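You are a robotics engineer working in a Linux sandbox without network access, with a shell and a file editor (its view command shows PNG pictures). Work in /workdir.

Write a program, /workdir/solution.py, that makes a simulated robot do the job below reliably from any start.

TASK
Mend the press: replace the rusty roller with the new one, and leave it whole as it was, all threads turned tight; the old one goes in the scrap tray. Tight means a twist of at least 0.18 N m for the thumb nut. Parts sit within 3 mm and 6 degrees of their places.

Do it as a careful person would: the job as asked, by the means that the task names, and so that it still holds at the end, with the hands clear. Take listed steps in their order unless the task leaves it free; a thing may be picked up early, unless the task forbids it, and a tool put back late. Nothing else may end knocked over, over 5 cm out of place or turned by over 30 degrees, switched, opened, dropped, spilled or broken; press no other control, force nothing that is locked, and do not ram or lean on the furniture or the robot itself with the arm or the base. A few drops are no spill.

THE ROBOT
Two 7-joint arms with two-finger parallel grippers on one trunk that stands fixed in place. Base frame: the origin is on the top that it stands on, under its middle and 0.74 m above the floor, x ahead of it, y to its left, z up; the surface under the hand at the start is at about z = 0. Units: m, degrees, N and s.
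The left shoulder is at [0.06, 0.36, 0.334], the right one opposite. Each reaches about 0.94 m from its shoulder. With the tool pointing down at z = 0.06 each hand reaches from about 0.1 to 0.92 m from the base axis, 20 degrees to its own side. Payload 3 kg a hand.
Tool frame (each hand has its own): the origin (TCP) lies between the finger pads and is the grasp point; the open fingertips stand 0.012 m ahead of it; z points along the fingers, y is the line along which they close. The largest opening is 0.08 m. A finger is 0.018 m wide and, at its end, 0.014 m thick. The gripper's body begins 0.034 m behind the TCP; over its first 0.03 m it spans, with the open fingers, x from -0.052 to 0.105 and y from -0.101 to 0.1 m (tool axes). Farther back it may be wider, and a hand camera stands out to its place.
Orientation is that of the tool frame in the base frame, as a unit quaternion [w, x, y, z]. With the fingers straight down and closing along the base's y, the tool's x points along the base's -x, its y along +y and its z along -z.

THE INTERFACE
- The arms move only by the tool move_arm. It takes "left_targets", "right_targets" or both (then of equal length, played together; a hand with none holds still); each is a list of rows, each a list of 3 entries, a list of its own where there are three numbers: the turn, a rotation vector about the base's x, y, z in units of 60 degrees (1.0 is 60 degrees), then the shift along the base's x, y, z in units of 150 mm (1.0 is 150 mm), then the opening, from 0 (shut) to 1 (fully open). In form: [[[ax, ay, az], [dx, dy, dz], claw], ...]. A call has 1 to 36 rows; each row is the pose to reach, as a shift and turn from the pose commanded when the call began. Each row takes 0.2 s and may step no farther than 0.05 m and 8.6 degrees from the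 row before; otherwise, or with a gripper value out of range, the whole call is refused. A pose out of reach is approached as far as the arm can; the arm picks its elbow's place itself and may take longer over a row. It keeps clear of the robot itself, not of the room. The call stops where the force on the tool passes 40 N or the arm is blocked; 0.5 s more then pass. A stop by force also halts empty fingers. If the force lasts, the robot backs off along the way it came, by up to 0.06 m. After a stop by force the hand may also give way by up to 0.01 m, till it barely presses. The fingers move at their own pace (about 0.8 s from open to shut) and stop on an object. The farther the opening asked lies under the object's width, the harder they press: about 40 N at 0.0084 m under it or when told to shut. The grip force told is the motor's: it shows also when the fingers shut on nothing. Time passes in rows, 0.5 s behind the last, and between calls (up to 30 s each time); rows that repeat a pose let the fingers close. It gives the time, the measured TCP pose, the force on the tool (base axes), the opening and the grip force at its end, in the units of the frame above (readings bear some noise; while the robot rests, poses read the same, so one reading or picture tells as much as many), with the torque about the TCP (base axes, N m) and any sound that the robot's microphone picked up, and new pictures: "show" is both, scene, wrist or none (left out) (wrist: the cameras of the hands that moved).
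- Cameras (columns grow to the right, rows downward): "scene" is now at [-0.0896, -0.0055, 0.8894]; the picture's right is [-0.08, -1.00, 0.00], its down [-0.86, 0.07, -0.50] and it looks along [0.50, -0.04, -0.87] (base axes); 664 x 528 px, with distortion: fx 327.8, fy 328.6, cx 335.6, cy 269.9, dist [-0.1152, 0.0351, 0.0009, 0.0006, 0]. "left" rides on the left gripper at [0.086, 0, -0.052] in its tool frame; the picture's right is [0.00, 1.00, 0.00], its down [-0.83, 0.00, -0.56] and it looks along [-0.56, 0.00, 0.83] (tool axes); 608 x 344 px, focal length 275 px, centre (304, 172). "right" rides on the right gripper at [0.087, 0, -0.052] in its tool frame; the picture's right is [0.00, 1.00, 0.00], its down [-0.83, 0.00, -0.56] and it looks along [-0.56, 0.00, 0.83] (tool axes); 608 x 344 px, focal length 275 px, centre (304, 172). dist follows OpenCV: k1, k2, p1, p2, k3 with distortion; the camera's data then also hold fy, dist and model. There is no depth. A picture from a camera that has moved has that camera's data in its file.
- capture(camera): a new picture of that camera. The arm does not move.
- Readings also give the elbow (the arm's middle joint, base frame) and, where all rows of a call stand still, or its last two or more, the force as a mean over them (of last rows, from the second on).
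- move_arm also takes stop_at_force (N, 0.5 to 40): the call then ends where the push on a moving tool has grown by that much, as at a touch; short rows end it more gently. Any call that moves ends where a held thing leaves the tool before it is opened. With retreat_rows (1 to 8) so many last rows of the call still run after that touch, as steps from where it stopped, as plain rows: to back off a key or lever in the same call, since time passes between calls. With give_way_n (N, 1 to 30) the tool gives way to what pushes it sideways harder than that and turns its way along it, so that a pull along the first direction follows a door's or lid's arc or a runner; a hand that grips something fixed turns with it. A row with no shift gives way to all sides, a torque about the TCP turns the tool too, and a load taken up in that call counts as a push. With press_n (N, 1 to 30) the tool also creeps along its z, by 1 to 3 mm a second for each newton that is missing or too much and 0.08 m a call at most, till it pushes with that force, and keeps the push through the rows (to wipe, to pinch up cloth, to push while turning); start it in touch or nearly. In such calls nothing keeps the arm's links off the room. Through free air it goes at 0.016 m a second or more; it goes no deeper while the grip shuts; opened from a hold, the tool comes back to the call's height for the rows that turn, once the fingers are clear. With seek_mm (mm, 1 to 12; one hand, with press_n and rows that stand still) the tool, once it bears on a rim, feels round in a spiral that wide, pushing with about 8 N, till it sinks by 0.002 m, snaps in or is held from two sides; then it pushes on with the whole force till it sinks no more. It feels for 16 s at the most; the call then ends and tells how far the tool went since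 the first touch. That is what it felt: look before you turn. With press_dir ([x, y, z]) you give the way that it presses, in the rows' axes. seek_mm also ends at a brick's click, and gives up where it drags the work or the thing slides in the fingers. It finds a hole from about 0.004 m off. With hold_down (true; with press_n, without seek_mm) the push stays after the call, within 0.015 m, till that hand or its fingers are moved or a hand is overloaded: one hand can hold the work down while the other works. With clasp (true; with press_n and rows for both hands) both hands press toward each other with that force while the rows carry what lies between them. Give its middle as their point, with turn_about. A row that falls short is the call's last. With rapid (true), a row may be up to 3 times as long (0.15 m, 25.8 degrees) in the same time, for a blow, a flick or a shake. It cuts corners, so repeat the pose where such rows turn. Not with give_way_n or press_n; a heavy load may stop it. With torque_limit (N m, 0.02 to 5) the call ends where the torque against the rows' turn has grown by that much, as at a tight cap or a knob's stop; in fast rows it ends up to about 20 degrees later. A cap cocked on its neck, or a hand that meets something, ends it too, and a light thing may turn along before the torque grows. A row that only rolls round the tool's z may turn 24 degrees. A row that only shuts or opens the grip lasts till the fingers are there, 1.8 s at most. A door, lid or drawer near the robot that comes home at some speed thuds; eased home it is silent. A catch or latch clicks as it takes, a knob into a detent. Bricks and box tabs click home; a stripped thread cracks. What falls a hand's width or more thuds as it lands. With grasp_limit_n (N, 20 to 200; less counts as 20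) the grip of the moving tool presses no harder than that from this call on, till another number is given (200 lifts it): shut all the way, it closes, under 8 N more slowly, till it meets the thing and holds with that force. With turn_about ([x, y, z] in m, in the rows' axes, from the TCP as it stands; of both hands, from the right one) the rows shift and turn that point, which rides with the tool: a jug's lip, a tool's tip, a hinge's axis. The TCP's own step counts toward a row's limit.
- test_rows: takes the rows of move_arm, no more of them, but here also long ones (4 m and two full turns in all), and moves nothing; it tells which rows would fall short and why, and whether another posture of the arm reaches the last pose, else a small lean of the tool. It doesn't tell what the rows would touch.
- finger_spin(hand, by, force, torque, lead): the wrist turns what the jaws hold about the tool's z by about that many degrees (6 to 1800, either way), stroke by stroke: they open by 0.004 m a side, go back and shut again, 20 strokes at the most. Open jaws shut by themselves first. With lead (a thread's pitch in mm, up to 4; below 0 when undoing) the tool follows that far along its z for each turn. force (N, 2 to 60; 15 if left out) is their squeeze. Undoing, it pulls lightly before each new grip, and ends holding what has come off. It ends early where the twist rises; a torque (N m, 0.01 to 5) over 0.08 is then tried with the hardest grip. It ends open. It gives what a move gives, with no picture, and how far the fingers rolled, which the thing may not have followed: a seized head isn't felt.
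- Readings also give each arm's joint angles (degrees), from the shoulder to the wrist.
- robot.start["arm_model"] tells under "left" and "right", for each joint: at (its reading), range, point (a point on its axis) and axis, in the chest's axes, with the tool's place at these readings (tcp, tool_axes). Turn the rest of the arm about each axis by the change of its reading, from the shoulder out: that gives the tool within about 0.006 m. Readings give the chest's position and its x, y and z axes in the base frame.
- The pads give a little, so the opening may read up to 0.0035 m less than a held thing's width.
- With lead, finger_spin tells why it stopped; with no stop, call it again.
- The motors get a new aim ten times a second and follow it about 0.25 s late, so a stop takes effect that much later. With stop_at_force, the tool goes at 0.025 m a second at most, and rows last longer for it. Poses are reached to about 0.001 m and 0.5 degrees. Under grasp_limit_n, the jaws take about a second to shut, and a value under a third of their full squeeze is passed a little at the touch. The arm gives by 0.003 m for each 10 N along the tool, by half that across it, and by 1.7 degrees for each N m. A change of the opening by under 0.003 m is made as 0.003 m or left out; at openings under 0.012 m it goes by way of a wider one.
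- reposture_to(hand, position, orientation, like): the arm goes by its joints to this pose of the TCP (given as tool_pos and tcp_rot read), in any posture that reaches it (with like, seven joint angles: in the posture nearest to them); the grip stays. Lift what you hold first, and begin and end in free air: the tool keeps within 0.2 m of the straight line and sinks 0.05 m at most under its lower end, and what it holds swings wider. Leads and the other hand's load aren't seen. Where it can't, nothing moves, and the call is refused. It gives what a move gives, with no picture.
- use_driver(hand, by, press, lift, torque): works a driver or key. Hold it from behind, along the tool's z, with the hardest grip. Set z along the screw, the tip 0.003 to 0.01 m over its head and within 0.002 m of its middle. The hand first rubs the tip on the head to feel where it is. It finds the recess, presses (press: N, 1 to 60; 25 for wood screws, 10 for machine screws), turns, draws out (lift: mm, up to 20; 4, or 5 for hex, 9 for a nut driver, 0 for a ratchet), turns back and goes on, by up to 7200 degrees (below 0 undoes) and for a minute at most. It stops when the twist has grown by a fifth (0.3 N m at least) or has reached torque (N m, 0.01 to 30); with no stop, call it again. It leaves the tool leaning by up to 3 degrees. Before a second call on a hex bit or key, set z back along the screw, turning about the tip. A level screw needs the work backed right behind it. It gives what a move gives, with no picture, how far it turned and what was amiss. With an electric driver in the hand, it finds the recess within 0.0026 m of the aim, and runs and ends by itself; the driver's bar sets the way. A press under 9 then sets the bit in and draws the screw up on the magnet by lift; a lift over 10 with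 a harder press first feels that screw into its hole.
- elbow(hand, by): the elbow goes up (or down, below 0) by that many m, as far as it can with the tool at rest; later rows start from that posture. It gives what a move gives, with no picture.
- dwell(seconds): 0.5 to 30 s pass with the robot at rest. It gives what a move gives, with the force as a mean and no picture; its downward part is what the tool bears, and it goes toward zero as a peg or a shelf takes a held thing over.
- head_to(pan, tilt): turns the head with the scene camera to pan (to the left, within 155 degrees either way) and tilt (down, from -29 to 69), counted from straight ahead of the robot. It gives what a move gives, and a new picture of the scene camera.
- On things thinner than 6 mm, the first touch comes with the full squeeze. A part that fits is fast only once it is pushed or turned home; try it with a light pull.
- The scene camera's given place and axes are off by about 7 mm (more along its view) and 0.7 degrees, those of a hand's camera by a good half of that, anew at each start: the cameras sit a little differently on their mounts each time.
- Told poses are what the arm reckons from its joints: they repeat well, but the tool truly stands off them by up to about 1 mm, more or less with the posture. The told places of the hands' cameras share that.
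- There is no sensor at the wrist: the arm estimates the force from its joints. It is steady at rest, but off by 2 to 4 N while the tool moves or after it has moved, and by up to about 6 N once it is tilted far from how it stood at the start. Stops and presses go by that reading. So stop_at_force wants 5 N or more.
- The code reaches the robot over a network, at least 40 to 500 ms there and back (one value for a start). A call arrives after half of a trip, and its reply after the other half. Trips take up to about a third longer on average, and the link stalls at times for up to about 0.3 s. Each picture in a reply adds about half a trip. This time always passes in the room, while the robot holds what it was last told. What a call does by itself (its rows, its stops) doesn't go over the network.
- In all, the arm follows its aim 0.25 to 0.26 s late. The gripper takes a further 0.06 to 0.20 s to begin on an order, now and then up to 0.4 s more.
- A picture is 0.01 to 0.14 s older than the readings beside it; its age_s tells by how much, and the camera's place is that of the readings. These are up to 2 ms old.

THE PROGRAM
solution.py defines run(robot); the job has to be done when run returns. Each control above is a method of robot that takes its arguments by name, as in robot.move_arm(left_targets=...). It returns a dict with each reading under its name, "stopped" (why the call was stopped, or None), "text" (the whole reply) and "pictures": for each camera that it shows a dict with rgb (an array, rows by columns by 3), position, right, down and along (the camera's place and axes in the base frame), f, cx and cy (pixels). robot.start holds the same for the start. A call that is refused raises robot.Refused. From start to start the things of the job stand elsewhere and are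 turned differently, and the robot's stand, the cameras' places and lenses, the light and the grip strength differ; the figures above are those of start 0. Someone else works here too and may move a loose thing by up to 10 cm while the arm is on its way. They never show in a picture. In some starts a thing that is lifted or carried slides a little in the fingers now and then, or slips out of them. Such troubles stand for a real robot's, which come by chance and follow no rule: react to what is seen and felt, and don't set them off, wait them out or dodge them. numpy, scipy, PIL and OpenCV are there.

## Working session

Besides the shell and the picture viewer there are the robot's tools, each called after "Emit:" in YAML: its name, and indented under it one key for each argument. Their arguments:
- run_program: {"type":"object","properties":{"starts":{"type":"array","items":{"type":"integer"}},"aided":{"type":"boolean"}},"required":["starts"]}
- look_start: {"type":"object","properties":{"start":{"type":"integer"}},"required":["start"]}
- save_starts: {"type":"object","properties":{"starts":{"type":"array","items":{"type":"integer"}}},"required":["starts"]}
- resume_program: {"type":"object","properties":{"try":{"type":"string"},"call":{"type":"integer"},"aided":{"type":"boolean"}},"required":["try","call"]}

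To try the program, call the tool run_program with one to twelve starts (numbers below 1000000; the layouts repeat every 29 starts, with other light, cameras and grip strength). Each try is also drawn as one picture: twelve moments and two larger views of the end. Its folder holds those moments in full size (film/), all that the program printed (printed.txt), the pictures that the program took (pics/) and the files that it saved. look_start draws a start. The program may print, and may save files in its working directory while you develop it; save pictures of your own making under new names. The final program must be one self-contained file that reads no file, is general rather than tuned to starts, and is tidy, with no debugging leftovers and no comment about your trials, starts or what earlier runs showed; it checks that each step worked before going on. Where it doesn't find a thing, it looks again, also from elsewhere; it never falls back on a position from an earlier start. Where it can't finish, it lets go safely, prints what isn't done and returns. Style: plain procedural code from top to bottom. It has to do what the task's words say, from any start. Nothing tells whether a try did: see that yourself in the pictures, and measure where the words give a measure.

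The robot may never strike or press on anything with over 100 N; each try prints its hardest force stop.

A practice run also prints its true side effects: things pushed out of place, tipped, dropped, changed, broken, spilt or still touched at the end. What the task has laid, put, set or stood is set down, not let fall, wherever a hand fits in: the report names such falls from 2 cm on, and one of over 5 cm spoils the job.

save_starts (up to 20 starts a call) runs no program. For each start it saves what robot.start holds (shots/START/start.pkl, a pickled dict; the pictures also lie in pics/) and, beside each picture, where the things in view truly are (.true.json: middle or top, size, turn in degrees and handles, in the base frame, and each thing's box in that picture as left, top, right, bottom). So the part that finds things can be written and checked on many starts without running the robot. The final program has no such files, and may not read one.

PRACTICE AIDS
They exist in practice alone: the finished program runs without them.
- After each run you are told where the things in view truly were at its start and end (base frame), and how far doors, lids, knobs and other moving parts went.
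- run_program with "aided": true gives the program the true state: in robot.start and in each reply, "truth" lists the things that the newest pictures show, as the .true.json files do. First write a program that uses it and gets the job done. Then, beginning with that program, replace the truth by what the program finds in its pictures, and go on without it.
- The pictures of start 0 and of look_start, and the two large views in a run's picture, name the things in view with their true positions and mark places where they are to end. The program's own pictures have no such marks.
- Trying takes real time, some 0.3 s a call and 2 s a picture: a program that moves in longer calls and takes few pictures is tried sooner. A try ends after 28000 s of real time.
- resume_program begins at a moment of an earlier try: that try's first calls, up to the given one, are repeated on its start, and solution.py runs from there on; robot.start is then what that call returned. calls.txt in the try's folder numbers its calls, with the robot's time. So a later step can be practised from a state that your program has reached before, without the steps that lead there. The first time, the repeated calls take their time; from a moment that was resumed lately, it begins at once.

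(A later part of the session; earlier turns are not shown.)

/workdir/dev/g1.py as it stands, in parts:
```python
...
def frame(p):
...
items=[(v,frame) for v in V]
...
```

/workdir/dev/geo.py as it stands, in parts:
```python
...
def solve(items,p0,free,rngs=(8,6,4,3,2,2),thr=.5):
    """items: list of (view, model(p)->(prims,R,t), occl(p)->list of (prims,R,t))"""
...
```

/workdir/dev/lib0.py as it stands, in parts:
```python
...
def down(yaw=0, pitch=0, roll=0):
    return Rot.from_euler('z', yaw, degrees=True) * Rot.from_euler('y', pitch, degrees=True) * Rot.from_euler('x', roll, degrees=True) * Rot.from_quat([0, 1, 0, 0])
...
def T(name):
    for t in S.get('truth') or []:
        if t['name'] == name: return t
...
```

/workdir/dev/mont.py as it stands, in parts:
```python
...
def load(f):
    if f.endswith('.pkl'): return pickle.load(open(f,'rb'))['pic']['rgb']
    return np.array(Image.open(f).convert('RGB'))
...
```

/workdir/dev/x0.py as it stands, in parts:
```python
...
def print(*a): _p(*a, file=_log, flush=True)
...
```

```bash
cd /workdir; cat dev/g1.py | cut -c1-420; cat dev/g2.py | cut -c1-420; python3 -c "
import pickle
p=pickle.load(open('dev/p3.pkl','rb')); print({k:round(float(v)*1000,2) for k,v in p.items()})"
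```

```text
from geo import *
I=np.eye(3)
def frame(p):
    pr=[box(-p['bx'],p['bx'],-p['by'],p['by'],.009,p['bz'])]
    for s in(-1,1):
        pr+=[box(-p['wx'],p['wx'],s*p['wi'],s*p['wo'],p['bz'],p['sz'])]
        for u in(-1,1): pr+=[box(u*p['sx'],u*p['wx'],s*p['wi'],s*p['wo'],p['sz'],p['wz']), ]
        pr+=[box(s*p['t0'],s*p['t1'],-p['ty'],p['ty'],p['tz']-.003,p['tz'])]
        pr+=[cyl([s*.02,s*.06,(p['wz']+.153)/2],2,p['sr'],(.153-p['wz'])/2)]
    pr+=[cyl([0,0,.065],1,p['lr'],p['ll'])]
    return pr,I,np.array([p['x'],p['y'],0])
p=dict(x=.355,y=0,bx=.06,by=.075,bz=.017,wx=.032,wi=.053,wo=.067,sz=.094,sx=.008,wz=.131,t0=.015,t1=.06,ty=.052,tz=.082,sr=.003,lr=.016,ll=.048,**{'m%d'%i:0 for i in range(6)})
V=[view(f'../runs/008_start0/j{i}.pkl') for i in range(5)]
items=[(v,frame) for v in V]
ms=['m%d'%i for i in range(6)]
if __name__=='__main__':
    p,d=solve(items,p,ms+['wx'],rngs=(10,8,6,4))
    p,d=solve(items,p,ms+'x y bx by bz wx wi wo sz sx t0 t1 ty tz sr lr ll'.split(),rngs=(6,4,3,3,2,2))
    pickle.dump(p,open('p.pkl','wb'))
    sheet([draw(d[i]) for i in(0,1,2)],'../v/m.png')
from g1 import *
p=pickle.load(open('p.pkl','rb'))
p['sr']=.003
p,d=solve(items,p,ms+'x y wz wx wi wo sz sx tz'.split(),rngs=(3,2,2))
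def at(p,k,z=0): return Rot.from_euler('z',p.get(k+'a',0)).as_matrix(),np.array([p['x']+p.get(k+'x',0),p['y']+p.get(k+'y',0),z])
def cover(p): return [box(-p['cw'],p['cw'],-p['cl'],p['cl'],p['c0'],p['c1']),box(-p['hw'],p['hw'],-p['hl'],p['hl'],p['c1'],p['h1'])],*at(p,'C')
def plate(p): return [box(-p['pw'],p['pw'],-p['pl'],p['pl'],p['p0'],p['p1']),box(-p['gw'],p['gw'],-p['gl'],p['gl'],p['p1'],p['g1'])],*at(p,'P')
def nut(s): return lambda p:([cyl([0,0,(p['n0']+p['n1'])/2],2,p['nr'],(p['n1']-p['n0'])/2)],I,np.array([p['x']+s*p['nx'],p['y']+s*p['ny'],0]))
def blockp(p): return [box(-p['kw'],p['kw'],-p['ki'],p['ki'],p['k0'],p['k1'])]+[box(-p['kx'],p['kx'],s*p['ki'],s*p['ko'],p['k0'],p['k1']) for s in(-1,1)]
def block(s): return lambda p:(blockp(p),I,np.array([p['x']+p['Kx%d'%s],p['y']+s*.06+p['Ky%d'%s],0]))
def rollp(p): return [cyl([0,0,0],1,p['rr'],p['rl']),cyl([0,0,0],1,p['or'],p['ol']),cyl([0,0,0],1,p['jr'],p['jl'])]
def rusty(p): return rollp(p),*at(p,'R',p['Rz'])
p.update(cw=.0375,cl=.0775,c0=.131,c1=.163,hw=.007,hl=.025,h1=.181,Cx=0,Cy=0,Ca=0,pw=.032,pl=.072,p0=.132,p1=.138,gw=.006,gl=.018,g1=.158,Px=0,Py=0,Pa=0,n0=.139,n1=.155,nr=.0135,nx=.02,ny=.06,
 kw=.0075,ki=.0075,k0=.109,k1=.131,kx=.012,ko=.0105,rr=.016,rl=.048,ol=.0525,jr=.0075,jl=.069,Rx=0,Ry=0,Ra=0,Rz=.102,**{'or':.0105,'Kx1':0,'Kx-1':0,'Ky1':0,'Ky-1':0})
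A=[view(f'../runs/003_start0/a{i}.pkl') for i in range(7)]
p,d=solve([(v,cover) for v in A],p,'cw cl c0 c1 hw hl h1 Cx Cy Ca'.split(),rngs=(6,4,3,2,2)); out=[draw(d[2])]
C=[view(f'../runs/004_start0/c{i}.pkl') for i in range(5)]
nuts=lambda p:[nut(1)(p),nut(-1)(p)]
p,d=solve([(v,plate,nuts) for v in C],p,'pw pl p0 p1 gw gl g1 Px Py Pa'.split(),rngs=(6,4,3,2,2)); out+=[draw(d[1])]
p,d=solve([(v,nut(s),lambda p:[plate(p)]) for v in C for s in(-1,1)],p,'n0 n1 nr nx ny'.split(),rngs=(6,4,3,2,2)); out+=[draw(d[0],sc=5),draw(d[1],sc=5)]
G=[view(f'../runs/007_start0/g{i}.pkl') for i in range(5)]
p,d=solve([(v,block(s),lambda p:[frame(p),rusty(p)]) for v in G for s in(-1,1)],p,'kw ki k1 kx ko Kx1 Kx-1 Ky1 Ky-1'.split(),rngs=(4,3,2,2)); out+=[draw(d[0],sc=6),draw(d[4],sc=6)]
p,d=solve([(v,rusty,lambda p:[frame(p),block(1)(p),block(-1)(p)]) for v in G],p,'rr rl Rx Ry Rz Ra'.split(),rngs=(4,3,2,2))
def held(fn): return lambda p:(fn(p),Rot.from_rotvec([p['Ha'],p['Hb'],p['Hc']]).as_matrix(),np.array([p['Hx'],p['Hy'],p['Hz']]))
v=view('../runs/008_start0/i2.pkl'); p.update(Ha=0,Hb=0,Hc=0,Hx=v['tp'][0],Hy=v['tp'][1],Hz=v['tp'][2]-.002); print(v['tp'])
p,d=solve([(v,held(rollp))],p,'Hx Hy Hz Hc'.split(),rngs=(8,6,4,3,2,2))
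p,d=solve([(v,held(rollp))],p,'Hx Hy Hz Hc or ol jr jl'.split(),rngs=(6,4,3,2,2)); out+=[draw(d[0],sc=3)]
v=view('../runs/008_start0/h02.pkl'); p.update(Ha=0,Hb=0,Hc=0,Hx=v['tp'][0],Hy=v['tp'][1],Hz=v['tp'][2]-.1325); print(v['tp'])
p,d=solve([(v,held(blockp))],p,'Hx Hy Hz'.split(),rngs=(8,6,4,3,2,2))
p,d=solve([(v,held(blockp))],p,'Hx Hy ki kw k0 ko kx'.split(),rngs=(3,2,2)); out+=[draw(d[0],sc=6)]
pickle.dump(p,open('p2.pkl','wb'))
sheet(out,'../v/m.png')
{'x': 355.47, 'y': -0.86, 'bx': 59.55, 'by': 74.2, 'bz': 20.27, 'wx': 31.85, 'wi': 53.13, 'wo': 66.85, 'sz': 94.1, 'sx': 8.03, 'wz': 131.26, 't0': 17.98, 't1': 58.09, 'ty': 52.77, 'tz': 79.78, 'sr': 3.0, 'lr': 15.74, 'll': 49.67, 'm0': -3.67, 'm1': 4.31, 'm2': -4.85, 'm3': 3.35, 'm4': 2.22, 'm5': -4.3, 'cw': 37.48, 'cl': 77.74, 'c0': 132.72, 'c1': 164.73, 'hw': 6.75, 'hl': 27.61, 'h1': 180.89, 'Cx': 0.57, 'Cy': -0.2, 'Ca': -1.86, 'pw': 31.82, 'pl': 71.63, 'p0': 132.69, 'p1': 8.57, 'gw': 6.36, 'gl': 18.28, 'g1': 26.19, 'Px': 0.41, 'Py': -0.08, 'Pa': -2.89, 'n0': 3.17, 'n1': 156.51, 'nr': 13.57, 'nx': 20.09, 'ny': 60.01, 'kw': 7.59, 'ki': 7.49, 'k0': 3.99, 'k1': 20.08, 'kx': 11.79, 'ko': 10.15, 'rr': 14.59, 'rl': 47.33, 'ol': 53.17, 'jr': 6.08, 'jl': 69.46, 'Rx': -0.55, 'Ry': -0.05, 'Ra': -0.55, 'Rz': 103.23, 'or': 7.25, 'Kx1': -0.34, 'Kx-1': -0.26, 'Ky1': -0.09, 'Ky-1': -0.09, 'Ha': 0.0, 'Hb': 0.0, 'Hc': -1.69, 'Hx': 305.48, 'Hy': -241.01, 'Hz': 25.3}
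```

```bash
mkdir -p /workdir/src && cd /workdir && cat > src/a_head.py <<'EOF'
"""Mend the die press: take it apart, change the roller, and put it together again.

Every thing is modelled by boxes and rods. The hand cameras find a thing by its colours and fit
its edges; the arms take it, carry it, feel it into its seat and look whether it sits there.
Lengths are in metres and angles in radians, except where a name or a comment says otherwise.
"""
from types import SimpleNamespace

import cv2
import numpy as np
from scipy.spatial.transform import Rotation

MM, DEG = 0.001, np.pi / 180
X, Y, Z = np.eye(3)
TEAL, RED, YELLOW, RUST, WHITE, STEEL, BLACK, OTHER = range(8)
inv, norm = np.linalg.inv, np.linalg.norm
job = SimpleNamespace()


class Setback(Exception):
    """A step did not work, but it can be begun again."""


class GiveUp(Exception):
    """The job cannot be finished."""


# ---------------------------------------------------------------- geometry

def pose(place=(0, 0, 0), turn=(0, 0, 0)):
    """The 4 x 4 matrix (or stack of them) for a place and a rotation vector."""
    place, turn = np.broadcast_arrays(np.array(place, float), np.array(turn, float))
    out = np.zeros(place.shape[:-1] + (4, 4))
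    out[..., :3, :3] = Rotation.from_rotvec(turn.copy()).as_matrix()
    out[..., :3, 3], out[..., 3, 3] = place, 1
    return out


def nudged(start, shift=(0, 0, 0), turn=(0, 0, 0)):
    """A pose shifted, and turned about its own origin, in base axes."""
    out = pose(turn=turn) @ start
    out[..., :3, 3] = start[..., :3, 3] + shift
    return out


def apply(frame, points):
    return points @ frame[:3, :3].T + frame[:3, 3]


def between(first, second):
    """The shift and the rotation vector that lead from one pose to another."""
    turn = Rotation.from_matrix(second[:3, :3] @ first[:3, :3].T).as_rotvec()
    return second[:3, 3] - first[:3, 3], turn


def box(colour, x, y, z):
    """A solid from three ranges in millimetres."""
    low, high = np.array([x, y, z], float).T * MM
    return colour, (low + high) / 2, abs(high - low) / 2, None


def rod(colour, axis, centre, radius, half_length):
    """A cylinder along one of the axes, in millimetres."""
    half = np.where(np.arange(3) == axis, half_length, radius) * MM
    return colour, np.array(centre) * MM, half, axis


def within(solids, points, margin=0.0):
    """Which of the points lie inside the solids, grown by the margin."""
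    found = np.zeros(len(points), bool)
    for _, centre, half, axis in solids:
        off = points - centre
        inside = (abs(off) < half + margin).all(1)
        if axis is not None:
            inside &= norm(np.delete(off, axis, 1), axis=1) < half[axis - 1] + margin
        found |= inside
    return found


def cast(things, origins, rays, shrink=0.0):
    """How far along each ray the first solid lies, and its colour."""
    origins, rays = np.broadcast_arrays(origins, rays)
    depth, colours = np.full(len(rays), np.inf), np.full(len(rays), OTHER)
    lengths = norm(rays, axis=1)
    for thing in things:
        aside = norm(np.cross(apply(thing.pose, thing.middle) - origins, rays), axis=1)
        near = np.flatnonzero(aside < thing.radius * lengths)
        start, ray = apply(inv(thing.pose), origins[near]), rays[near] @ thing.pose[:3, :3] + 1e-12
        for colour, centre, half, axis in thing.solids:
            half, off = half - shrink, start - centre
            one, two = (-half - off) / ray, (half - off) / ray
            enter, leave = np.minimum(one, two).max(1), np.maximum(one, two).min(1)
            if axis is not None:
                off, flat = np.delete(off, axis, 1), np.delete(ray, axis, 1)
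                a, b = (flat * flat).sum(1), (off * flat).sum(1)
                root = b * b - a * ((off * off).sum(1) - half[axis - 1] ** 2)
                enter = np.maximum(enter, (-b - np.sqrt(abs(root))) / a)
                leave = np.where(root > 0, np.minimum(leave, (-b + np.sqrt(abs(root))) / a), -1)
            hit = (leave > enter) & (enter > 0) & (enter < depth[near])
            depth[near[hit]], colours[near[hit]] = enter[hit], colour
    return depth, colours


def spread(half, spacing):
    """Evenly spaced values between -half and half, as a column."""
    count = max(2, int(2 * half / spacing))
    return ((np.arange(count) + 0.5) * 2 / count - 1)[:, None] * half


def creases(solids, spacing):
    """Points on the sharp edges of joined solids, and the edges' directions there."""
    axes, rows = np.eye(3), []
    for _, centre, half, axis in solids:
        for k in range(3) if axis is None else [axis]:
            u, v, w = axes[k - 2], axes[k - 1], axes[k]
            for a in (-1, 1):
                if axis is None:
                    run = centre + spread(0.9 * half[k], spacing) * w
                    rows += [np.broadcast_arrays(run + (a * u + b * v) * half, w, a * u, b * v)
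                             for b in (-1, 1)]
                else:
                    angle = spread(np.pi, min(0.4, spacing / half[k - 1]))
                    out = np.cos(angle) * u + np.sin(angle) * v
                    rows += [np.broadcast_arrays(centre + (out + a * w) * half, np.cross(w, out), out, a * w)]
    points, along, one, two = (np.vstack(column) for column in zip(*rows))
    beyond, left, right = (within(solids, points + 0.2 * MM * way) for way in (one + two, one - two, two - one))
    sharp = np.where(beyond, left != right, left == right)
    return points[sharp], along[sharp]


def skin(thing, spacing):
    """Points on a thing as seen from its six sides, the side that each faces, and its colour."""
    rows = []
    for k in range(3):
        first, second = (spread(thing.half[k - i], spacing) * np.eye(3)[k - i] for i in (1, 2))
        sheet = (first[:, None] + second).reshape(-1, 3) + thing.middle
        for side in (np.eye(3)[k], -np.eye(3)[k]):
            depth, colours = cast([thing], sheet + side, -side)
            hit = depth < np.inf
            rows.append((sheet[hit] + (1 - depth[hit, None]) * side, np.tile(side, (hit.sum(), 1)), colours[hit]))
    columns = [np.concatenate(column) for column in zip(*rows)]
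    order = np.random.default_rng(0).permutation(len(columns[0]))
    return [column[order] for column in columns]


def shape(solids, at=np.eye(4)):
    """Solids with a pose and their bounds."""
    low = np.min([centre - half for _, centre, half, _ in solids], 0)
    high = np.max([centre + half for _, centre, half, _ in solids], 0)
    return SimpleNamespace(solids=solids, pose=at, middle=(low + high) / 2, half=(high - low) / 2,
                           radius=norm(high - low) / 2)


def model(name, solids, **traits):
    """A thing that can be looked for. Its pose is None while it is not known where it is."""
    thing = shape(solids)
    thing.creases = creases(solids, 1.2 * MM + thing.radius / 25)
    thing.skin = skin(thing, thing.radius / 8)
    vars(thing).update({'name': name, 'pose': None, 'seated': False, 'round': None, **traits})
    return thing


# ---------------------------------------------------------------- the things of the job

def press_solids():
    solids = [box(TEAL, (-60, 60), (-74.5, 74.5), (0, 11.5)), rod(STEEL, 1, (0, 0, 56), 16, 50),
              rod(STEEL, 1, (0, -76, 56), 4, 9), box(STEEL, (-6, 6), (-90, -85), (20, 62)),
              rod(WHITE, 1, (0, -104, 26), 7, 14)]
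    for s in (-1, 1):
        solids += [box(TEAL, (-32, 32), (53 * s, 67 * s), (11.5, 85.5)),
                   box(TEAL, (8, 32), (53 * s, 67 * s), (85.5, 122)),
                   box(TEAL, (-32, -8), (53 * s, 67 * s), (85.5, 122)),
                   box(WHITE, (18 * s, 58 * s), (-53, 53), (68, 71)),
                   rod(STEEL, 2, (20 * s, 60 * s, 133), 3, 11)]
    return solids


def part(name, solids, seat, grip, jaws, width, rim, **traits):
    """A removable part; all in millimetres.

    seat: its place on the press. grip: the height on it where the tool centre goes. jaws: the axis
    along which the fingers close. width: how wide it is there. rim: how far over its seat it can
    first touch the press on its way down.
    """
    return model(name, solids, seat=pose(np.array(seat) * MM), grip=grip * MM, jaws=jaws,
                 width=width * MM, rim=rim * MM, **traits)


def roller(name, colour):
    solids = [rod(colour, 1, (0, 0, 0), 16, 46), rod(STEEL, 1, (0, 0, 0), 10, 52.5),
              rod(STEEL, 1, (0, 0, 0), 7.5, 69)]
    return part(name, solids, (0, 0, 93), 3, X, 32, 40, round=1)


def make_things():
    cover = [box(TEAL, (-37.5, 37.5), (-77.5, 77.5), (0, 32)), box(WHITE, (-7, 7), (-27.5, 27.5), (32, 50))]
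    plate = [box(WHITE, (-32, 32), (-72, 72), (0, 8)), box(BLACK, (-6.5, 6.5), (-18.5, 18.5), (8, 26))]
    nut = [rod(RED, 2, (0, 0, 10), 13.3, 6), rod(STEEL, 2, (0, 0, 2), 7, 2)]
    block = [box(YELLOW, (-7.5, 7.5), (-7.5, 7.5), (0, 22))]
    block += [box(YELLOW, (-12, 12), (7.5 * s, 10.5 * s), (4, 22)) for s in (-1, 1)]
    tray = [box(YELLOW, (-40, 40), (-90, 90), (0, 4))]
    tray += [box(YELLOW, (37 * s, 40 * s), (-90, 90), (4, 28)) for s in (-1, 1)]
    tray += [box(YELLOW, (-37, 37), (87 * s, 90 * s), (4, 28)) for s in (-1, 1)]
    sides = (('right', -1), ('left', 1))
    job.press, job.tray = model('press', press_solids()), model('scrap tray', tray)
    job.cover = part('cover', cover, (0, 0, 122), 46, X, 14, 25)
    job.plate = part('top plate', plate, (0, 0, 122.5), 21.5, X, 14, 22)
    job.nuts = [part(f'{side} thumb nut', nut, (20 * s, 60 * s, 130), 15, X, 27, 14, round=2) for side, s in sides]
    job.blocks = [part(f'{side} bearing block', block, (0, 60 * s, 100), 23, Y, 21, 23) for side, s in sides]
    job.old, job.new = roller('rusty roller', RUST), roller('new roller', STEEL)
    job.things = [job.press, job.tray, job.cover, job.plate, *job.nuts, *job.blocks, job.old, job.new]


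def fingers(tool, gap):
    """The two fingers, as far as they can hide something from the hand's camera."""
    g = gap / 2 / MM
    pads = [box(BLACK, (-11, 11), (g * s, (g + 16) * s), (-40, 13)) for s in (-1, 1)]
    links = [box(WHITE, (-12, 12), ((g + 8) * s, (g + 40) * s), (-50, -4)) for s in (-1, 1)]
    return shape(pads + links, tool)


def known(*besides):
    return [t for t in job.things if t.pose is not None and not any(t is b for b in besides)]
EOF
cat > src/b_vision.py <<'EOF'


# ---------------------------------------------------------------- seeing

def ramp(values, zero, one):
    return np.clip((values - zero) / (one - zero), 0, 1)


def colour_maps(image):
    """For each colour and pixel, from 0 to 1, how well the pixel fits that colour."""
    hue, strength, light = cv2.split(cv2.cvtColor(image / 255, cv2.COLOR_RGB2HSV))
    teal, red, yellow, rust = (ramp(abs((hue - centre + 180) % 360 - 180), width + 4, width - 4)
                               for centre, width in ((178, 26), (355, 13), (43, 14), (19, 11)))
    grey = ramp(strength, 0.32, 0.2)
    return np.dstack([teal * ramp(strength, 0.25, 0.4), red * ramp(strength, 0.35, 0.5),
                      yellow * ramp(strength, 0.55, 0.68), rust * ramp(strength, 0.25, 0.4),
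                      grey * ramp(light, 0.28, 0.4), grey * (0.3 + 0.7 * ramp(light, 0.27, 0.36)),
                      ramp(strength, 0.45, 0.3) * ramp(light, 0.42, 0.32), np.zeros_like(hue)])


def make_view(picture, hand, tool, gap):
    image = cv2.GaussianBlur(picture['rgb'].astype(np.float32), (0, 0), 0.7)
    told = pose(picture['position'])
    told[:3, :3] = np.array([picture['right'], picture['down'], picture['along']]).T
    return SimpleNamespace(image=image, colours=colour_maps(image), told=told, hand=hand, f=picture['f'],
                           centre=np.array([picture['cx'], picture['cy']]) - 0.5,
                           size=np.array(image.shape[1::-1]), fingers=fingers(tool, gap))


def camera(view):
    """The camera's pose: as told, and corrected for how it sits on its mount."""
    return view.told @ job.mounts[view.hand]


def project(view, points):
    """The pixels of points, their depths, and which of them lie in the picture."""
    local = apply(inv(camera(view)), points)
    pixels = local[..., :2] / np.maximum(local[..., 2:], MM) * view.f + view.centre
    return pixels, local[..., 2], ((pixels > 2) & (pixels < view.size - 3)).all(-1)


def sight(view, pixels):
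    """The camera's place, and the rays through pixels, one unit deep."""
    eye = camera(view)
    return eye[:3, 3], np.c_[(pixels - view.centre) / view.f, np.ones(len(pixels))] @ eye[:3, :3].T


def sample(image, pixels):
    """Interpolated values at a two-dimensional array of pixels."""
    pixels = pixels.astype(np.float32)
    return cv2.remap(image, pixels[..., 0], pixels[..., 1], cv2.INTER_LINEAR, borderMode=cv2.BORDER_REPLICATE)


def unhidden(view, points, others):
    eye = camera(view)[:3, 3]
    return project(view, points)[2] & (cast(others + [view.fingers], eye, points - eye, 0.3 * MM)[0] > 1)


def outline(thing, eye):
    """Points on a thing's sharp edges and on the flanks of its rods, and the edges' directions."""
    rows, eye = [thing.creases], apply(inv(thing.pose), eye)
    for _, centre, half, axis in thing.solids:
        if axis is not None:
            along = np.eye(3)[axis]
            toward = (eye - centre) * (1 - along)
            lean = min(1, half[axis - 1] / norm(toward))
            for side in (-1, 1):
                out = (lean * toward + side * np.sqrt(1 - lean ** 2) * np.cross(along, toward)) / norm(toward)
                points = centre + out * half + spread(0.9 * half[axis], 3 * MM) * along
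                points = points[~within(thing.solids, points + 0.2 * MM * out)]
                rows.append((points, np.tile(along, (len(points), 1))))
    points, along = (np.vstack(column) for column in zip(*rows))
    return apply(thing.pose, points), along @ thing.pose[:3, :3].T


def find_edges(view, thing, reach):
    """Looks for each visible edge point of a thing within reach pixels of where it should be."""
    scene = known(thing) + [thing]
    points, along = outline(thing, camera(view)[:3, 3])
    seen = unhidden(view, points, scene)
    if seen.sum() < 4:
        return None
    points, pixels = points[seen], project(view, points[seen])[0]
    run = project(view, points + 0.1 * MM * along[seen])[0] - pixels
    run /= norm(run, axis=1)[:, None] + 1e-12
    across = run[:, ::-1] * (1, -1)
    steps = np.arange(-reach - 2, reach + 2.1, 0.5)
    lines = pixels[:, None] + steps[:, None] * across[:, None]
    profile = np.mean([sample(view.image, lines + k * run[:, None]) for k in (-1.5, 0, 1.5)], 0)
    slope = norm(profile[:, 5:-3] - profile[:, 3:-5], axis=2)
    contrast = slope / (profile[:, 4:-4].mean(2) + 30)
    index = np.arange(len(points))
    maps = view.colours[tuple(np.clip(lines.round().astype(int), 0, view.size - 1).T[::-1])].transpose(1, 0, 2)
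    before, after = (cast(scene + [view.fingers], *sight(view, pixels + k * across))[1] for k in (-1.5, 1.5))
    fitting = 1.0
    for part_of_line, own, facing in ((maps[:, :-8], before, after), (maps[:, 8:], after, before)):
        fitting = fitting * np.where(own[:, None] == OTHER, 1 - part_of_line[index, :, facing],
                                     part_of_line[index, :, own])
    merit = np.minimum(contrast, 0.2 + contrast / 3) * (0.3 + fitting) * np.exp(-(steps[4:-4] / reach) ** 2)
    merit = merit[:, 1:-1] * (slope[:, 1:-1] >= slope[:, :-2]) * (slope[:, 1:-1] > slope[:, 2:])
    best = merit.argmax(1) + 1
    low, peak, high = (slope[index, best + k] for k in (-1, 0, 1))
    offset = steps[best + 4] + 0.25 * np.clip((low - high) / np.minimum(low - 2 * peak + high, -1e-6), -1, 1)
    weight = (merit.max(1) > 0) * ramp(contrast[index, best], 0.025, 0.1) * (0.4 + 0.6 * fitting[index, best])
    return SimpleNamespace(points=points, pixels=pixels, across=across, offset=offset, weight=weight,
                           border=before != after)


def fit(views, things, slack, axes=np.eye(3), mount_slack=None, reaches=(6, 4, 3, 2)):
    """Moves things, and with mount_slack the camera on its mount, till the edges agree.

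    slack tells by how much each of three shifts and three turns, in the given axes, may be off.
    """
    slack = np.r_[np.tile(slack, len(things)), np.zeros(6) if mount_slack is None else mount_slack]
    total = np.zeros(len(slack))
    for reach in reaches:
        rows, offsets, weights = [np.zeros((0, len(slack)))], [[]], [[]]
        for view in views:
            eye = camera(view)
            for k, thing in enumerate(things):
                edges = find_edges(view, thing, reach)
                if edges is None:
                    continue
                local = apply(inv(eye), edges.points)
                pull = np.c_[edges.across, -(edges.across * local[:, :2]).sum(1) / local[:, 2]] * view.f / local[:, 2:]
                push = pull @ eye[:3, :3].T
                row = np.zeros((len(local), len(slack)))
                row[:, 6 * k:6 * k + 6] = np.c_[push @ axes, np.cross(edges.points - thing.pose[:3, 3], push) @ axes]
                row[:, -6:] = -np.c_[pull, np.cross(local, pull)]
                rows.append(row * slack), offsets.append(edges.offset), weights.append(edges.weight)
        rows, offsets, weights = np.vstack(rows), np.concatenate(offsets), np.concatenate(weights)
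        step = np.zeros(len(slack))
        for width in np.geomspace(reach, reach / 4, 8):
            weighted = rows.T * weights / (1 + ((offsets - rows @ step) / width) ** 2)
            step = np.linalg.solve(weighted @ rows + np.eye(len(slack)), weighted @ offsets - total)
        total += step
        moves = (step * slack).reshape(-1, 2, 3)
        for thing, (shift, turn) in zip(things, moves):
            thing.pose = nudged(thing.pose, axes @ shift, axes @ turn)
        job.mounts[views[0].hand] = job.mounts[views[0].hand] @ pose(*moves[-1])


def agreement(views, thing):
    """From 0 to 1, how well the pictures show the thing where it is thought to be."""
    sums = np.full(7, 1e-9)
    for view in views:
        points, sides, colours = thing.skin
        points = apply(thing.pose, points)
        area = np.maximum(0, ((camera(view)[:3, 3] - points) * (sides @ thing.pose[:3, :3].T)).sum(1))
        seen = unhidden(view, points, known(thing) + [thing])
        column, row = project(view, points[seen])[0].round().astype(int).T
        sums[:3] += area.sum(), area[seen].sum(), area[seen] @ view.colours[row, column, colours[seen]]
        edges = find_edges(view, thing, 3)
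        if edges is not None:
            count = np.where(edges.border, 1, 0.3)
            sums[3:5] += count.sum(), count @ (ramp(edges.weight, 0, 0.6) * ramp(abs(edges.offset), 1.8, 0.8))
    whole, visible, coloured, expected, found = sums[:5]
    return ramp(visible / whole, 0.03, 0.12) * ramp(coloured / visible, 0.2, 0.75) * found / expected


def evidence(view, thing):
    """Per pixel and colour, how much better the thing explains it than what else is known there."""
    pixels = np.dstack(np.meshgrid(*(np.arange(0, n, 2) for n in view.size)))
    depth, behind = cast(known(thing) + [view.fingers], *sight(view, pixels.reshape(-1, 2)))
    maps = view.colours[::2, ::2]
    behind = behind.reshape(maps.shape[:2] + (1,))
    explained = np.take_along_axis(maps, behind, 2)
    width = int(thing.radius * view.f / camera(view)[2, 3]) + 6
    around = cv2.blur(maps * (behind == OTHER), (width, width))
    return maps - np.maximum(explained, 0.3 + 0.5 * around), depth.reshape(maps.shape[:2])


def rate(thing, poses, views, proofs, count):
    """How much of the pictures each of many poses of a thing would explain."""
    points, sides, colours = (column[:count] for column in thing.skin)
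    scores = np.zeros(len(poses))
    for view, (gain, depth) in zip(views, proofs):
        for k in range(0, len(poses), 2000):
            local = (inv(camera(view)) @ poses[k:k + 2000]).astype(np.float32)
            x, y, z = (local[:, :3, :3] @ points.T.astype(np.float32) + local[:, :3, 3:]).transpose(1, 0, 2)
            z = np.maximum(z, MM)
            eye = -np.einsum('nji,nj->ni', local[:, :3, :3], local[:, :3, 3])
            area = np.maximum(0, eye @ sides.T - (points * sides).sum(1)) / norm(eye, axis=1)[:, None]
            column, row = (((w / z * view.f + c) / 2).round().astype(int) for w, c in zip((x, y), view.centre))
            seen = (column >= 0) & (column < depth.shape[1]) & (row >= 0) & (row < depth.shape[0])
            column, row = column * seen, row * seen
            scores[k:k + 2000] += (area * seen * (z < depth[row, column] + 3 * MM) * gain[row, column, colours]).sum(1)
    return scores


def search(views, thing, guesses, slack, axes=np.eye(3), tries=4):
    """Refines the most telling of many guessed poses. Leaves the best one and gives its agreement."""
    proofs = [evidence(view, thing) for view in views]
    scores, random = rate(thing, guesses, views, proofs, 90), np.random.default_rng(1)
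    best, best_pose = -1, None
    for _ in range(tries):
        first = thing.pose = guesses[scores.argmax()]
        for scale in (1, 0.7, 0.5, 0.3, 0.2):
            moves = random.normal(size=(150, 6)) * slack * scale
            moves[0] = 0
            near = nudged(thing.pose, moves[:, :3] @ axes.T, moves[:, 3:] @ axes.T)
            thing.pose = near[rate(thing, near, views, proofs, 400).argmax()]
        fit(views, [thing], slack, axes)
        quality = agreement(views, thing)
        if quality > best:
            best, best_pose = quality, thing.pose
        alike = np.einsum('nij,ij->n', guesses[:, :3, :3], first[:3, :3]) > 2.7
        scores[alike & (norm(guesses[:, :3, 3] - first[:3, 3], axis=1) < thing.radius / 2)] = -np.inf
    thing.pose = best_pose
    return best
EOF
cat > dev/off.py <<'EOF'
"""offline helpers"""
import pickle, glob, time, os, sys
for f in ('a_head', 'b_vision'): exec(open('/workdir/src/%s.py' % f).read())
from PIL import Image
def load(f, hand=None):
    d = pickle.load(open('/workdir/runs/' + f + '.pkl', 'rb')); p = d['pic']
    if hand is None:
        hand = min(('left', 'right'), key=lambda h: norm(np.array(d[h + '_tool_pos']) - p['position']))
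    w, x, y, z = d[hand + '_tcp_rot']
    v = make_view(p, hand, pose(d[hand + '_tool_pos'], Rotation.from_quat([x, y, z, w]).as_rotvec()), d[hand + '_finger_gap'])
    v.rgb = p['rgb']; v.truth = d.get('truth'); v.name = f; v.tool = v.fingers.pose
    return v
def fmt(T): return str(np.round(T[:3, 3] * 1000, 2).tolist()) + str(np.round(Rotation.from_matrix(T[:3, :3]).as_rotvec() / DEG, 2).tolist())
def draw(v, things, sc=2, crop=True):
    im = cv2.resize(np.clip(v.image, 0, 255).astype(np.uint8), None, fx=sc, fy=sc, interpolation=cv2.INTER_CUBIC); P = []
    for t in things:
        e = find_edges(v, t, 3)
        if e is None: continue
        P.append(e.pixels)
        for u, w, o in zip(e.pixels, e.weight, e.offset):
            cv2.circle(im, tuple(((u + .5) * sc - .5).round().astype(int)), 1, (0, 255, 0) if w > .3 and abs(o) < 1 else (255, 0, 255), -1)
    if crop and P:
        uv = np.vstack(P); a = np.maximum(uv.min(0) - 15, 0).astype(int); b = (uv.max(0) + 15).astype(int)
        im = im[a[1] * sc:b[1] * sc, a[0] * sc:b[0] * sc]
    return im
def sheet(ims, out='/workdir/v/m.png', width=1800):
    rows = []; cur = []; x = 0
    for a in ims:
        if x + a.shape[1] > width and cur: rows.append(cur); cur = []; x = 0
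        cur.append(a); x += a.shape[1] + 4
    rows.append(cur)
    W = np.zeros((sum(max(a.shape[0] for a in r) + 4 for r in rows), max(sum(a.shape[1] + 4 for a in r) for r in rows), 3), np.uint8); y = 0
    for r in rows:
        x = 0
        for a in r: W[y:y + a.shape[0], x:x + a.shape[1]] = a; x += a.shape[1] + 4
        y += max(a.shape[0] for a in r) + 4
    Image.fromarray(W).save(out)
make_things(); job.mounts = {'left': np.eye(4), 'right': np.eye(4)}
FLAT = np.array([4 * MM, 4 * MM, 0, 0, 0, 4 * DEG])
MOUNT = np.array([5 * MM] * 3 + [0.6 * DEG] * 3)
EOF
cat > dev/t1.py <<'EOF'
from off import *
print([(t.name, len(t.creases[0]), len(t.skin[0])) for t in job.things])
V = [load('008_start0/j%d' % i) for i in range(5)] + [load('009_start0/k%d' % i) for i in range(5)]
job.press.pose = pose((0.355, 0, 0.009))
t = time.time()
fit(V, [job.press], FLAT + [0, 0, MM, 0, 0, 0], mount_slack=MOUNT, reaches=(16, 12, 8, 6, 4, 3, 2, 2))
print(time.time() - t, fmt(job.press.pose), fmt(job.mounts['right']), [round(agreement([v], job.press), 2) for v in V])
sheet([draw(v, [job.press]) for v in (V[0], V[1], V[2], V[5], V[6], V[8])])
EOF
cd dev && python3 t1.py
```

```text
[('press', 744, 250), ('scrap tray', 394, 248), ('cover', 256, 284), ('top plate', 224, 220), ('right thumb nut', 124, 384), ('left thumb nut', 124, 384), ('right bearing block', 224, 378), ('left bearing block', 224, 378), ('rusty roller', 108, 158), ('new roller', 108, 158)]
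0.8039863109588623 [355.47, -0.87, 8.75][0.0, 0.0, 0.3] [-4.08, 3.95, -4.94][-0.27, 0.0, -0.0] [np.float64(0.76), np.float64(0.78), np.float64(0.8), np.float64(0.8), np.float64(0.78), np.float64(0.75), np.float64(0.68), np.float64(0.73), np.float64(0.7), np.float64(0.73)]
```

View /workdir/v/m.png

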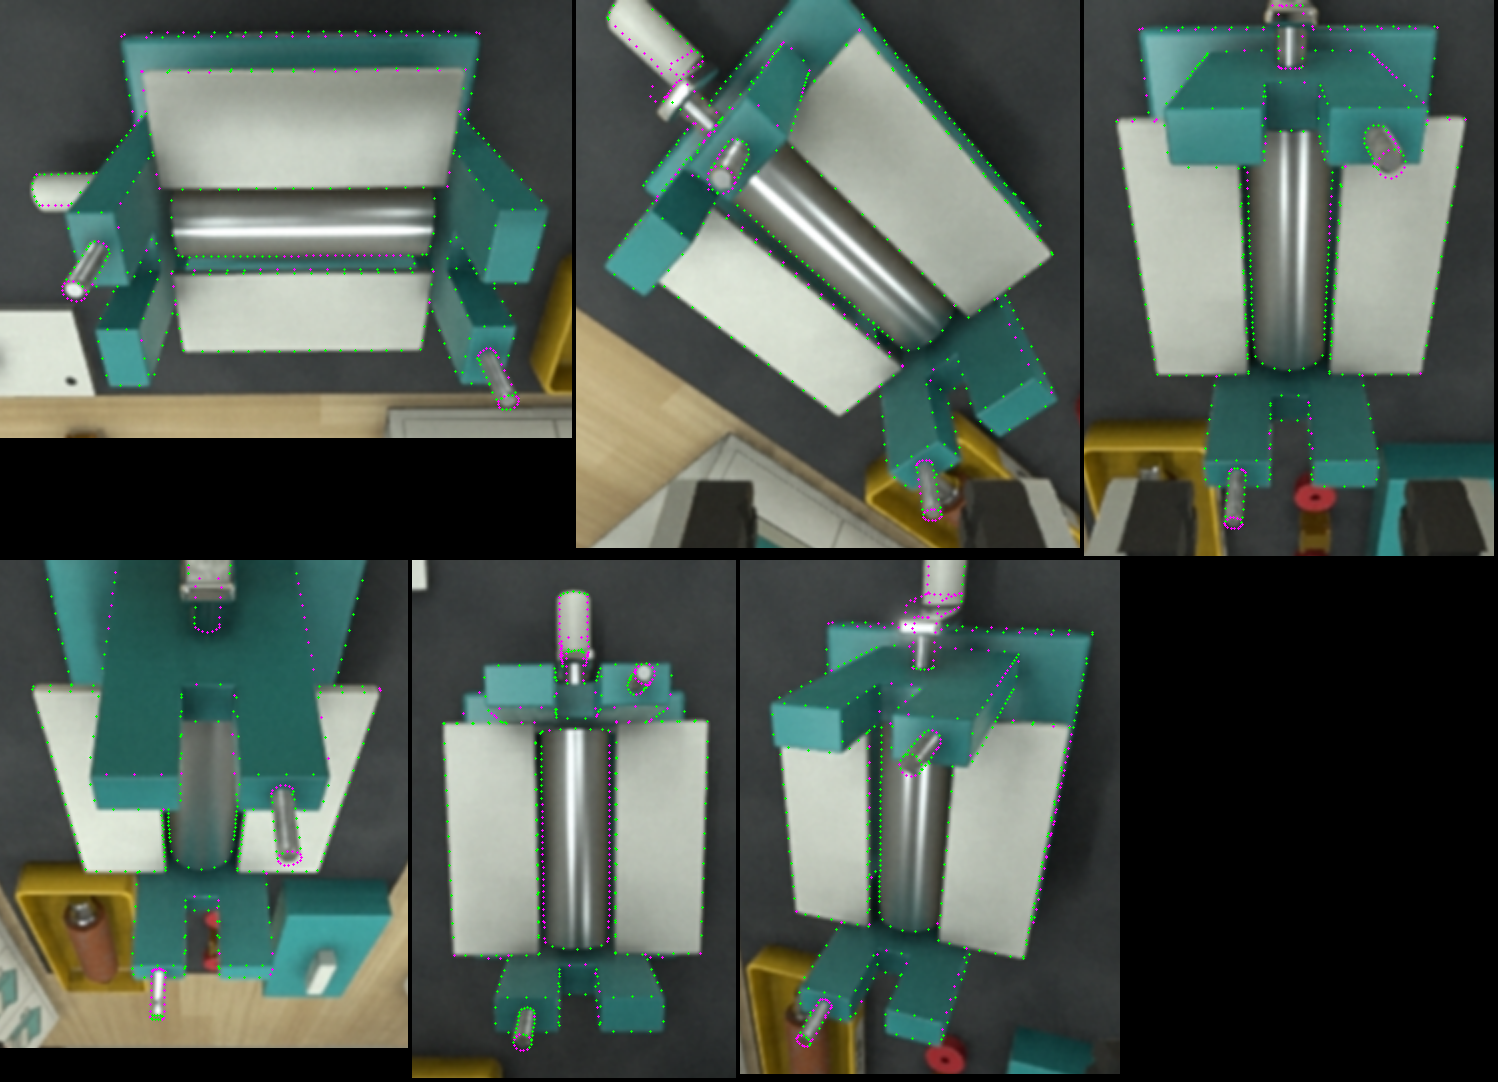

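```bash
cd /workdir && sed -i 's/min(0.4, spacing \/ half\[k - 1\])/min(0.8, spacing \/ half[k - 1])/' src/a_head.py && cat >> src/b_vision.py <<'EOF'


def scatter(start, slack, count, axes=np.eye(3)):
    """A pose, followed by random ones around it."""
    moves = job.random.normal(size=(count, 6)) * slack
    moves[0] = 0
    return nudged(start, moves[:, :3] @ axes.T, moves[:, 3:] @ axes.T)


def lying(thing, centre, reach, count, faces=6):
    """Random poses of a thing that rests on one of its faces, on the mat or on something else."""
    rests = pose(turn=np.array([0 * X, 2 * X, X, -X, Y, -Y]) * 90 * DEG)
    face = job.random.integers(faces, size=count) * job.random.integers(2, size=count)
    poses = pose(turn=job.random.uniform(-np.pi, np.pi, (count, 1)) * Z) @ rests[face]
    middles = np.c_[centre[:2] + job.random.uniform(-reach, reach, (count, 2)), np.ones(count)]
    below = 1 - cast(known(thing), middles, -Z)[0]
    ground = np.where(job.random.random(count) < 0.7, np.maximum(below, job.ground), job.ground)
    middles[:, 2] = ground + abs(poses[:, 2, :3]) @ thing.half
    poses[:, :3, 3] = middles - poses[:, :3, :3] @ thing.middle
    return poses
EOF
python3 - <<'EOF'
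import re
s=open('/workdir/src/b_vision.py').read()
s=s.replace("""    scores, random = rate(thing, guesses, views, proofs, 90), np.random.default_rng(1)
    best, best_pose = -1, None
""","""    scores, best, best_pose = rate(thing, guesses, views, proofs, 90), -1, None
""").replace("""            moves = random.normal(size=(150, 6)) * slack * scale
            moves[0] = 0
            near = nudged(thing.pose, moves[:, :3] @ axes.T, moves[:, 3:] @ axes.T)
""","""            near = scatter(thing.pose, slack * scale, 150, axes)
""")
open('/workdir/src/b_vision.py','w').write(s)
EOF
cat >> dev/off.py <<'EOF'
job.random = np.random.default_rng(0); job.ground = 0.009
def reset():
    for t in job.things: t.pose = None
def seat(*parts):
    for p in parts: p.pose = job.press.pose @ p.seat
def tr(v, name, near=None):
    c = [t for t in v.truth if t['name'] == name]
    return np.array(c[0]['centre']) if c else None
def calib(V, parts, guess):
    reset()
    whole = model('whole', job.press.solids + [(c, m + p.seat[:3, 3], h, a) for p in parts for c, m, h, a in p.solids])
    search(V[:1], whole, lying(whole, guess, 0.05, 8000, 1), 2 * FLAT); first = whole.pose; pl = []
    for v in V:
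        search([v], whole, scatter(first, 3 * FLAT * [1, 1, 0, 0, 0, .2], 600), FLAT, tries=1); pl.append(whole.pose[:3, 3])
    whole.pose = nudged(first, np.mean(pl, 0) - first[:3, 3])
    fit(V, [whole], FLAT + [0, 0, MM, 0, 0, 0], mount_slack=MOUNT, reaches=(20, 14, 10, 7, 5))
    job.press.pose = whole.pose; seat(*parts)
    fit(V, [job.press] + parts, FLAT + [0, 0, .5 * MM, 0, 0, 0], mount_slack=MOUNT, reaches=(4, 3, 2, 2))
EOF
cat > dev/t2.py <<'EOF'
from off import *
M = {}
for s in range(1, 7):
    for names, parts in (('r0 r1 r2', [job.cover]), ('r3 r4 r5', [job.plate] + job.nuts), ('l0 l1 l2', [job.plate] + job.nuts)):
        V = [load('010_start%d/%s' % (s, n)) for n in names.split()]; h = V[0].hand
        job.mounts[h] = np.eye(4); c = tr(V[0], 'top cover') if names[1] == '0' and h == 'right' else c
        t = time.time(); calib(V[::-1], parts, c + [0.015, -0.015, 0]); M[s, h] = job.mounts[h], job.press.pose
        print(s, names, '%.1fs' % (time.time() - t), fmt(nudged(job.press.pose, -c * [1, 1, 0])), fmt(job.mounts[h]), [round(float(agreement(V, p)), 2) for p in [job.press] + parts])
pickle.dump(M, open('mounts.pkl', 'wb'))
EOF
cd dev && python3 t2.py
```

```text
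1 r0 r1 r2 0.7s [0.54, -0.38, 8.67][-0.0, -0.0, -179.81] [2.85, 2.5, 2.48][0.31, -0.17, 0.05] [0.68, 0.85]
1 r3 r4 r5 1.0s [0.56, -0.72, 8.45][0.0, 0.0, 0.39] [3.28, 2.24, 3.07][0.37, -0.16, -0.12] [0.82, 0.79, 0.87, 0.88]
1 l0 l1 l2 1.0s [0.04, -0.79, 8.27][0.0, 0.0, -0.27] [-2.11, -0.84, 5.58][-0.17, 0.07, 0.02] [0.82, 0.83, 0.9, 0.89]
2 r0 r1 r2 0.7s [0.58, 1.34, 8.63][0.0, 0.0, 179.7] [-0.87, 3.24, 4.59][0.25, 0.15, 0.09] [0.73, 0.84]
2 r3 r4 r5 0.9s [0.54, 1.03, 8.27][0.0, 0.0, -0.36] [-0.59, 2.9, 5.03][0.19, 0.06, 0.07] [0.86, 0.85, 0.84, 0.88]
2 l0 l1 l2 1.0s [0.08, 0.21, 8.41][-0.0, -0.0, -179.71] [-2.08, -1.29, 5.22][0.15, -0.02, -0.09] [0.74, 0.84, 0.86, 0.89]
3 r0 r1 r2 0.7s [1.02, -0.19, 8.54][0.0, 0.0, 179.78] [3.77, 4.3, 8.38][-0.03, 0.37, -0.03] [0.78, 0.81]
3 r3 r4 r5 0.9s [1.1, -0.26, 8.41][0.0, 0.0, -0.48] [4.14, 3.81, 8.99][-0.13, 0.22, 0.21] [0.86, 0.78, 0.86, 0.91]
3 l0 l1 l2 1.0s [0.4, -0.23, 8.41][0.0, 0.0, 0.37] [-1.77, 5.04, 2.61][-0.24, 0.1, -0.31] [0.85, 0.81, 0.87, 0.88]
4 r0 r1 r2 0.7s [-0.42, -0.98, 8.46][-0.0, -0.0, -179.75] [1.21, -0.35, 2.02][0.04, 0.06, -0.07] [0.71, 0.85]
4 r3 r4 r5 1.0s [-0.36, -0.99, 8.45][0.0, 0.0, 0.25] [1.44, -0.77, 2.5][-0.04, 0.06, -0.16] [0.8, 0.85, 0.87, 0.9]
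4 l0 l1 l2 1.0s [-0.18, -0.44, 8.01][0.0, 0.0, 0.04] [4.52, -0.77, -2.93][0.1, -0.18, -0.07] [0.86, 0.86, 0.95, 0.92]
5 r0 r1 r2 0.7s [-0.69, -0.06, 8.57][0.0, 0.0, 179.82] [0.62, 3.65, 5.33][0.23, -0.31, -0.36] [0.73, 0.84]
5 r3 r4 r5 0.9s [-0.27, -0.43, 8.3][0.0, 0.0, -0.1] [0.49, 3.11, 5.56][0.15, -0.32, -0.39] [0.85, 0.85, 0.84, 0.89]
5 l0 l1 l2 0.9s [-1.36, 0.81, 7.97][0.0, 0.0, -0.05] [-2.49, 0.45, -7.53][0.02, -0.3, -0.25] [0.8, 0.84, 0.92, 0.93]
6 r0 r1 r2 0.7s [-0.05, -0.18, 8.66][-0.0, -0.0, -179.88] [-4.63, 0.73, 2.8][0.22, -0.18, 0.01] [0.67, 0.85]
6 r3 r4 r5 1.0s [-0.29, -0.2, 8.7][0.0, 0.0, 0.16] [-4.29, 1.22, 2.79][0.35, -0.16, 0.02] [0.76, 0.8, 0.86, 0.86]
6 l0 l1 l2 1.0s [0.32, -0.42, 8.7][-0.0, -0.0, -179.74] [-0.93, -1.21, 11.68][0.02, 0.08, 0.04] [0.72, 0.83, 0.83, 0.86]
```

```bash
cd /workdir/dev && cat >> off.py <<'EOF'
NAMES = {'top cover': [job.cover], 'top plate': [job.plate], 'thumb nut': job.nuts, 'bearing block': job.blocks, 'rusty roller': [job.old], 'new roller': [job.new], 'scrap tray': [job.tray], 'die press frame': [job.press]}
def from_truth(truth, off=(0, 0, 0)):
    used = {}
    for t in truth:
        if t['name'] in NAMES and 'centre' in t:
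            i = used.get(t['name'], 0); used[t['name']] = i + 1; th = NAMES[t['name']][i]
            R = pose(turn=Z * (t['yaw'] + 90) * DEG); m = th.middle * Z
            th.pose = nudged(R, np.array(t['centre']) - m + off)
EOF
cat > t3.py <<'EOF'
from off import *
job.mounts['right'] = pose(np.array([-4.08, 3.95, -4.94]) * MM, X * -0.27 * DEG)
V = [load('008_start0/j%d' % i) for i in range(5)] + [load('009_start0/k%d' % i) for i in (7, 8, 10, 11)]
truth = [dict(name=n, centre=c, yaw=y) for n, c, y in [('new roller', [.305, -.24, .025], -90), ('bearing block', [.334, .238, .02], 0), ('bearing block', [.554, -.15, .011], -90), ('top plate', [.465, -.2, .022], -90), ('top cover', [.254, .241, .034], -90), ('thumb nut', [.334, .28, .017], 0), ('thumb nut', [.334, .199, .017], 0), ('rusty roller', [.44, .231, .029], -90), ('scrap tray', [.44, .23, .023], -90), ('die press frame', [.355, 0, .081], -90)]]
for v in V:
    out = []
    for th in job.things[1:]:
        from_truth(truth, (0.0005, -0.0008, -0.0003)); T = th.pose
        q0 = agreement([v], th); t = time.time()
        q = search([v], th, lying(th, T[:3, 3] + [0.03, -0.04, 0], 0.2, 20000, 1 if th.round == 1 else 6), FLAT * [1, 1, 1, 1, 1, 2] + [0, 0, 2 * MM, 0, 0, 0])
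        e = norm(apply(th.pose, th.middle) - apply(T, th.middle)) * 1000
        out.append('%s %.2f>%.2f e%.0f%s' % (th.name.split()[-1][:3], q0, q, e, '' if th.pose[2, 2] > .9 else 'F'))
    print(v.name[-3:], '%.1fs' % (time.time() - t), ' | '.join(out))
EOF
python3 t3.py
```

```text
/j0 0.3s tra 0.29>0.50 e20 | cov 0.53>0.94 e57 | pla 0.73>0.89 e6 | nut 0.97>1.00 e8 | nut 0.94>0.98 e1 | blo 0.73>0.58 e7 | blo 0.57>0.70 e4 | rol 0.74>0.82 e5 | rol 0.53>0.47 e3
/j1 0.3s tra 0.34>0.48 e11 | cov 0.94>0.96 e1 | pla 0.72>0.82 e2 | nut 0.87>0.94 e12 | nut 0.93>0.97 e9 | blo 0.71>0.74 e8 | blo 0.40>0.43 e10F | rol 0.08>0.35 e104 | rol 0.00>0.11 e132
/j2 0.3s tra 0.47>0.75 e12 | cov 0.91>0.95 e4 | pla 0.00>0.09 e124F | nut 0.95>0.96 e6 | nut 0.96>0.97 e4 | blo 0.71>0.75 e3F | blo 0.00>0.00 e53 | rol 0.00>0.15 e45 | rol 0.00>0.19 e150
/j3 0.3s tra 0.66>0.67 e4 | cov 0.92>0.92 e1 | pla 0.00>0.21 e140 | nut 0.96>0.96 e3 | nut 0.97>0.95 e1 | blo 0.65>0.78 e10 | blo 0.00>0.00 e150F | rol 0.79>0.79 e2 | rol 0.00>0.34 e133
/j4 0.3s tra 0.65>0.51 e71 | cov 0.87>1.00 e17F | pla 0.00>0.40 e52F | nut 0.96>0.98 e1 | nut 0.98>0.98 e1 | blo 0.62>0.65 e8F | blo 0.00>0.00 e220 | rol 0.82>0.80 e7 | rol 0.72>0.74 e11
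/k7 0.3s tra 0.66>0.74 e4 | cov 0.00>0.08 e102F | pla 0.92>0.94 e1 | nut 0.00>0.24 e237F | nut 0.00>0.42 e238F | blo 0.00>0.69 e130 | blo 0.70>0.85 e3 | rol 0.63>0.59 e7 | rol 0.36>0.29 e52
/k8 0.3s tra 0.00>0.00 e120 | cov 0.00>0.09 e233 | pla 0.88>0.89 e1 | nut 0.00>0.23 e251F | nut 0.00>0.50 e201F | blo 0.00>0.00 e114 | blo 0.66>0.55 e4F | rol 0.00>0.10 e129 | rol 0.51>0.40 e33
k10 0.3s tra 0.61>0.75 e3 | cov 0.86>0.97 e5 | pla 0.76>0.96 e2 | nut 0.78>0.96 e5 | nut 0.00>0.99 e84 | blo 0.50>0.63 e8 | blo 0.00>0.00 e61F | rol 0.64>0.84 e7 | rol 0.62>0.61 e5
k11 0.2s tra 0.00>0.00 e195F | cov 0.00>0.08 e146F | pla 0.00>0.23 e271F | nut 0.00>0.31 e217F | nut 0.00>0.00 e175 | blo 0.00>0.00 e186 | blo 0.00>0.00 e190 | rol 0.00>0.00 e97 | rol 0.00>0.00 e157
```

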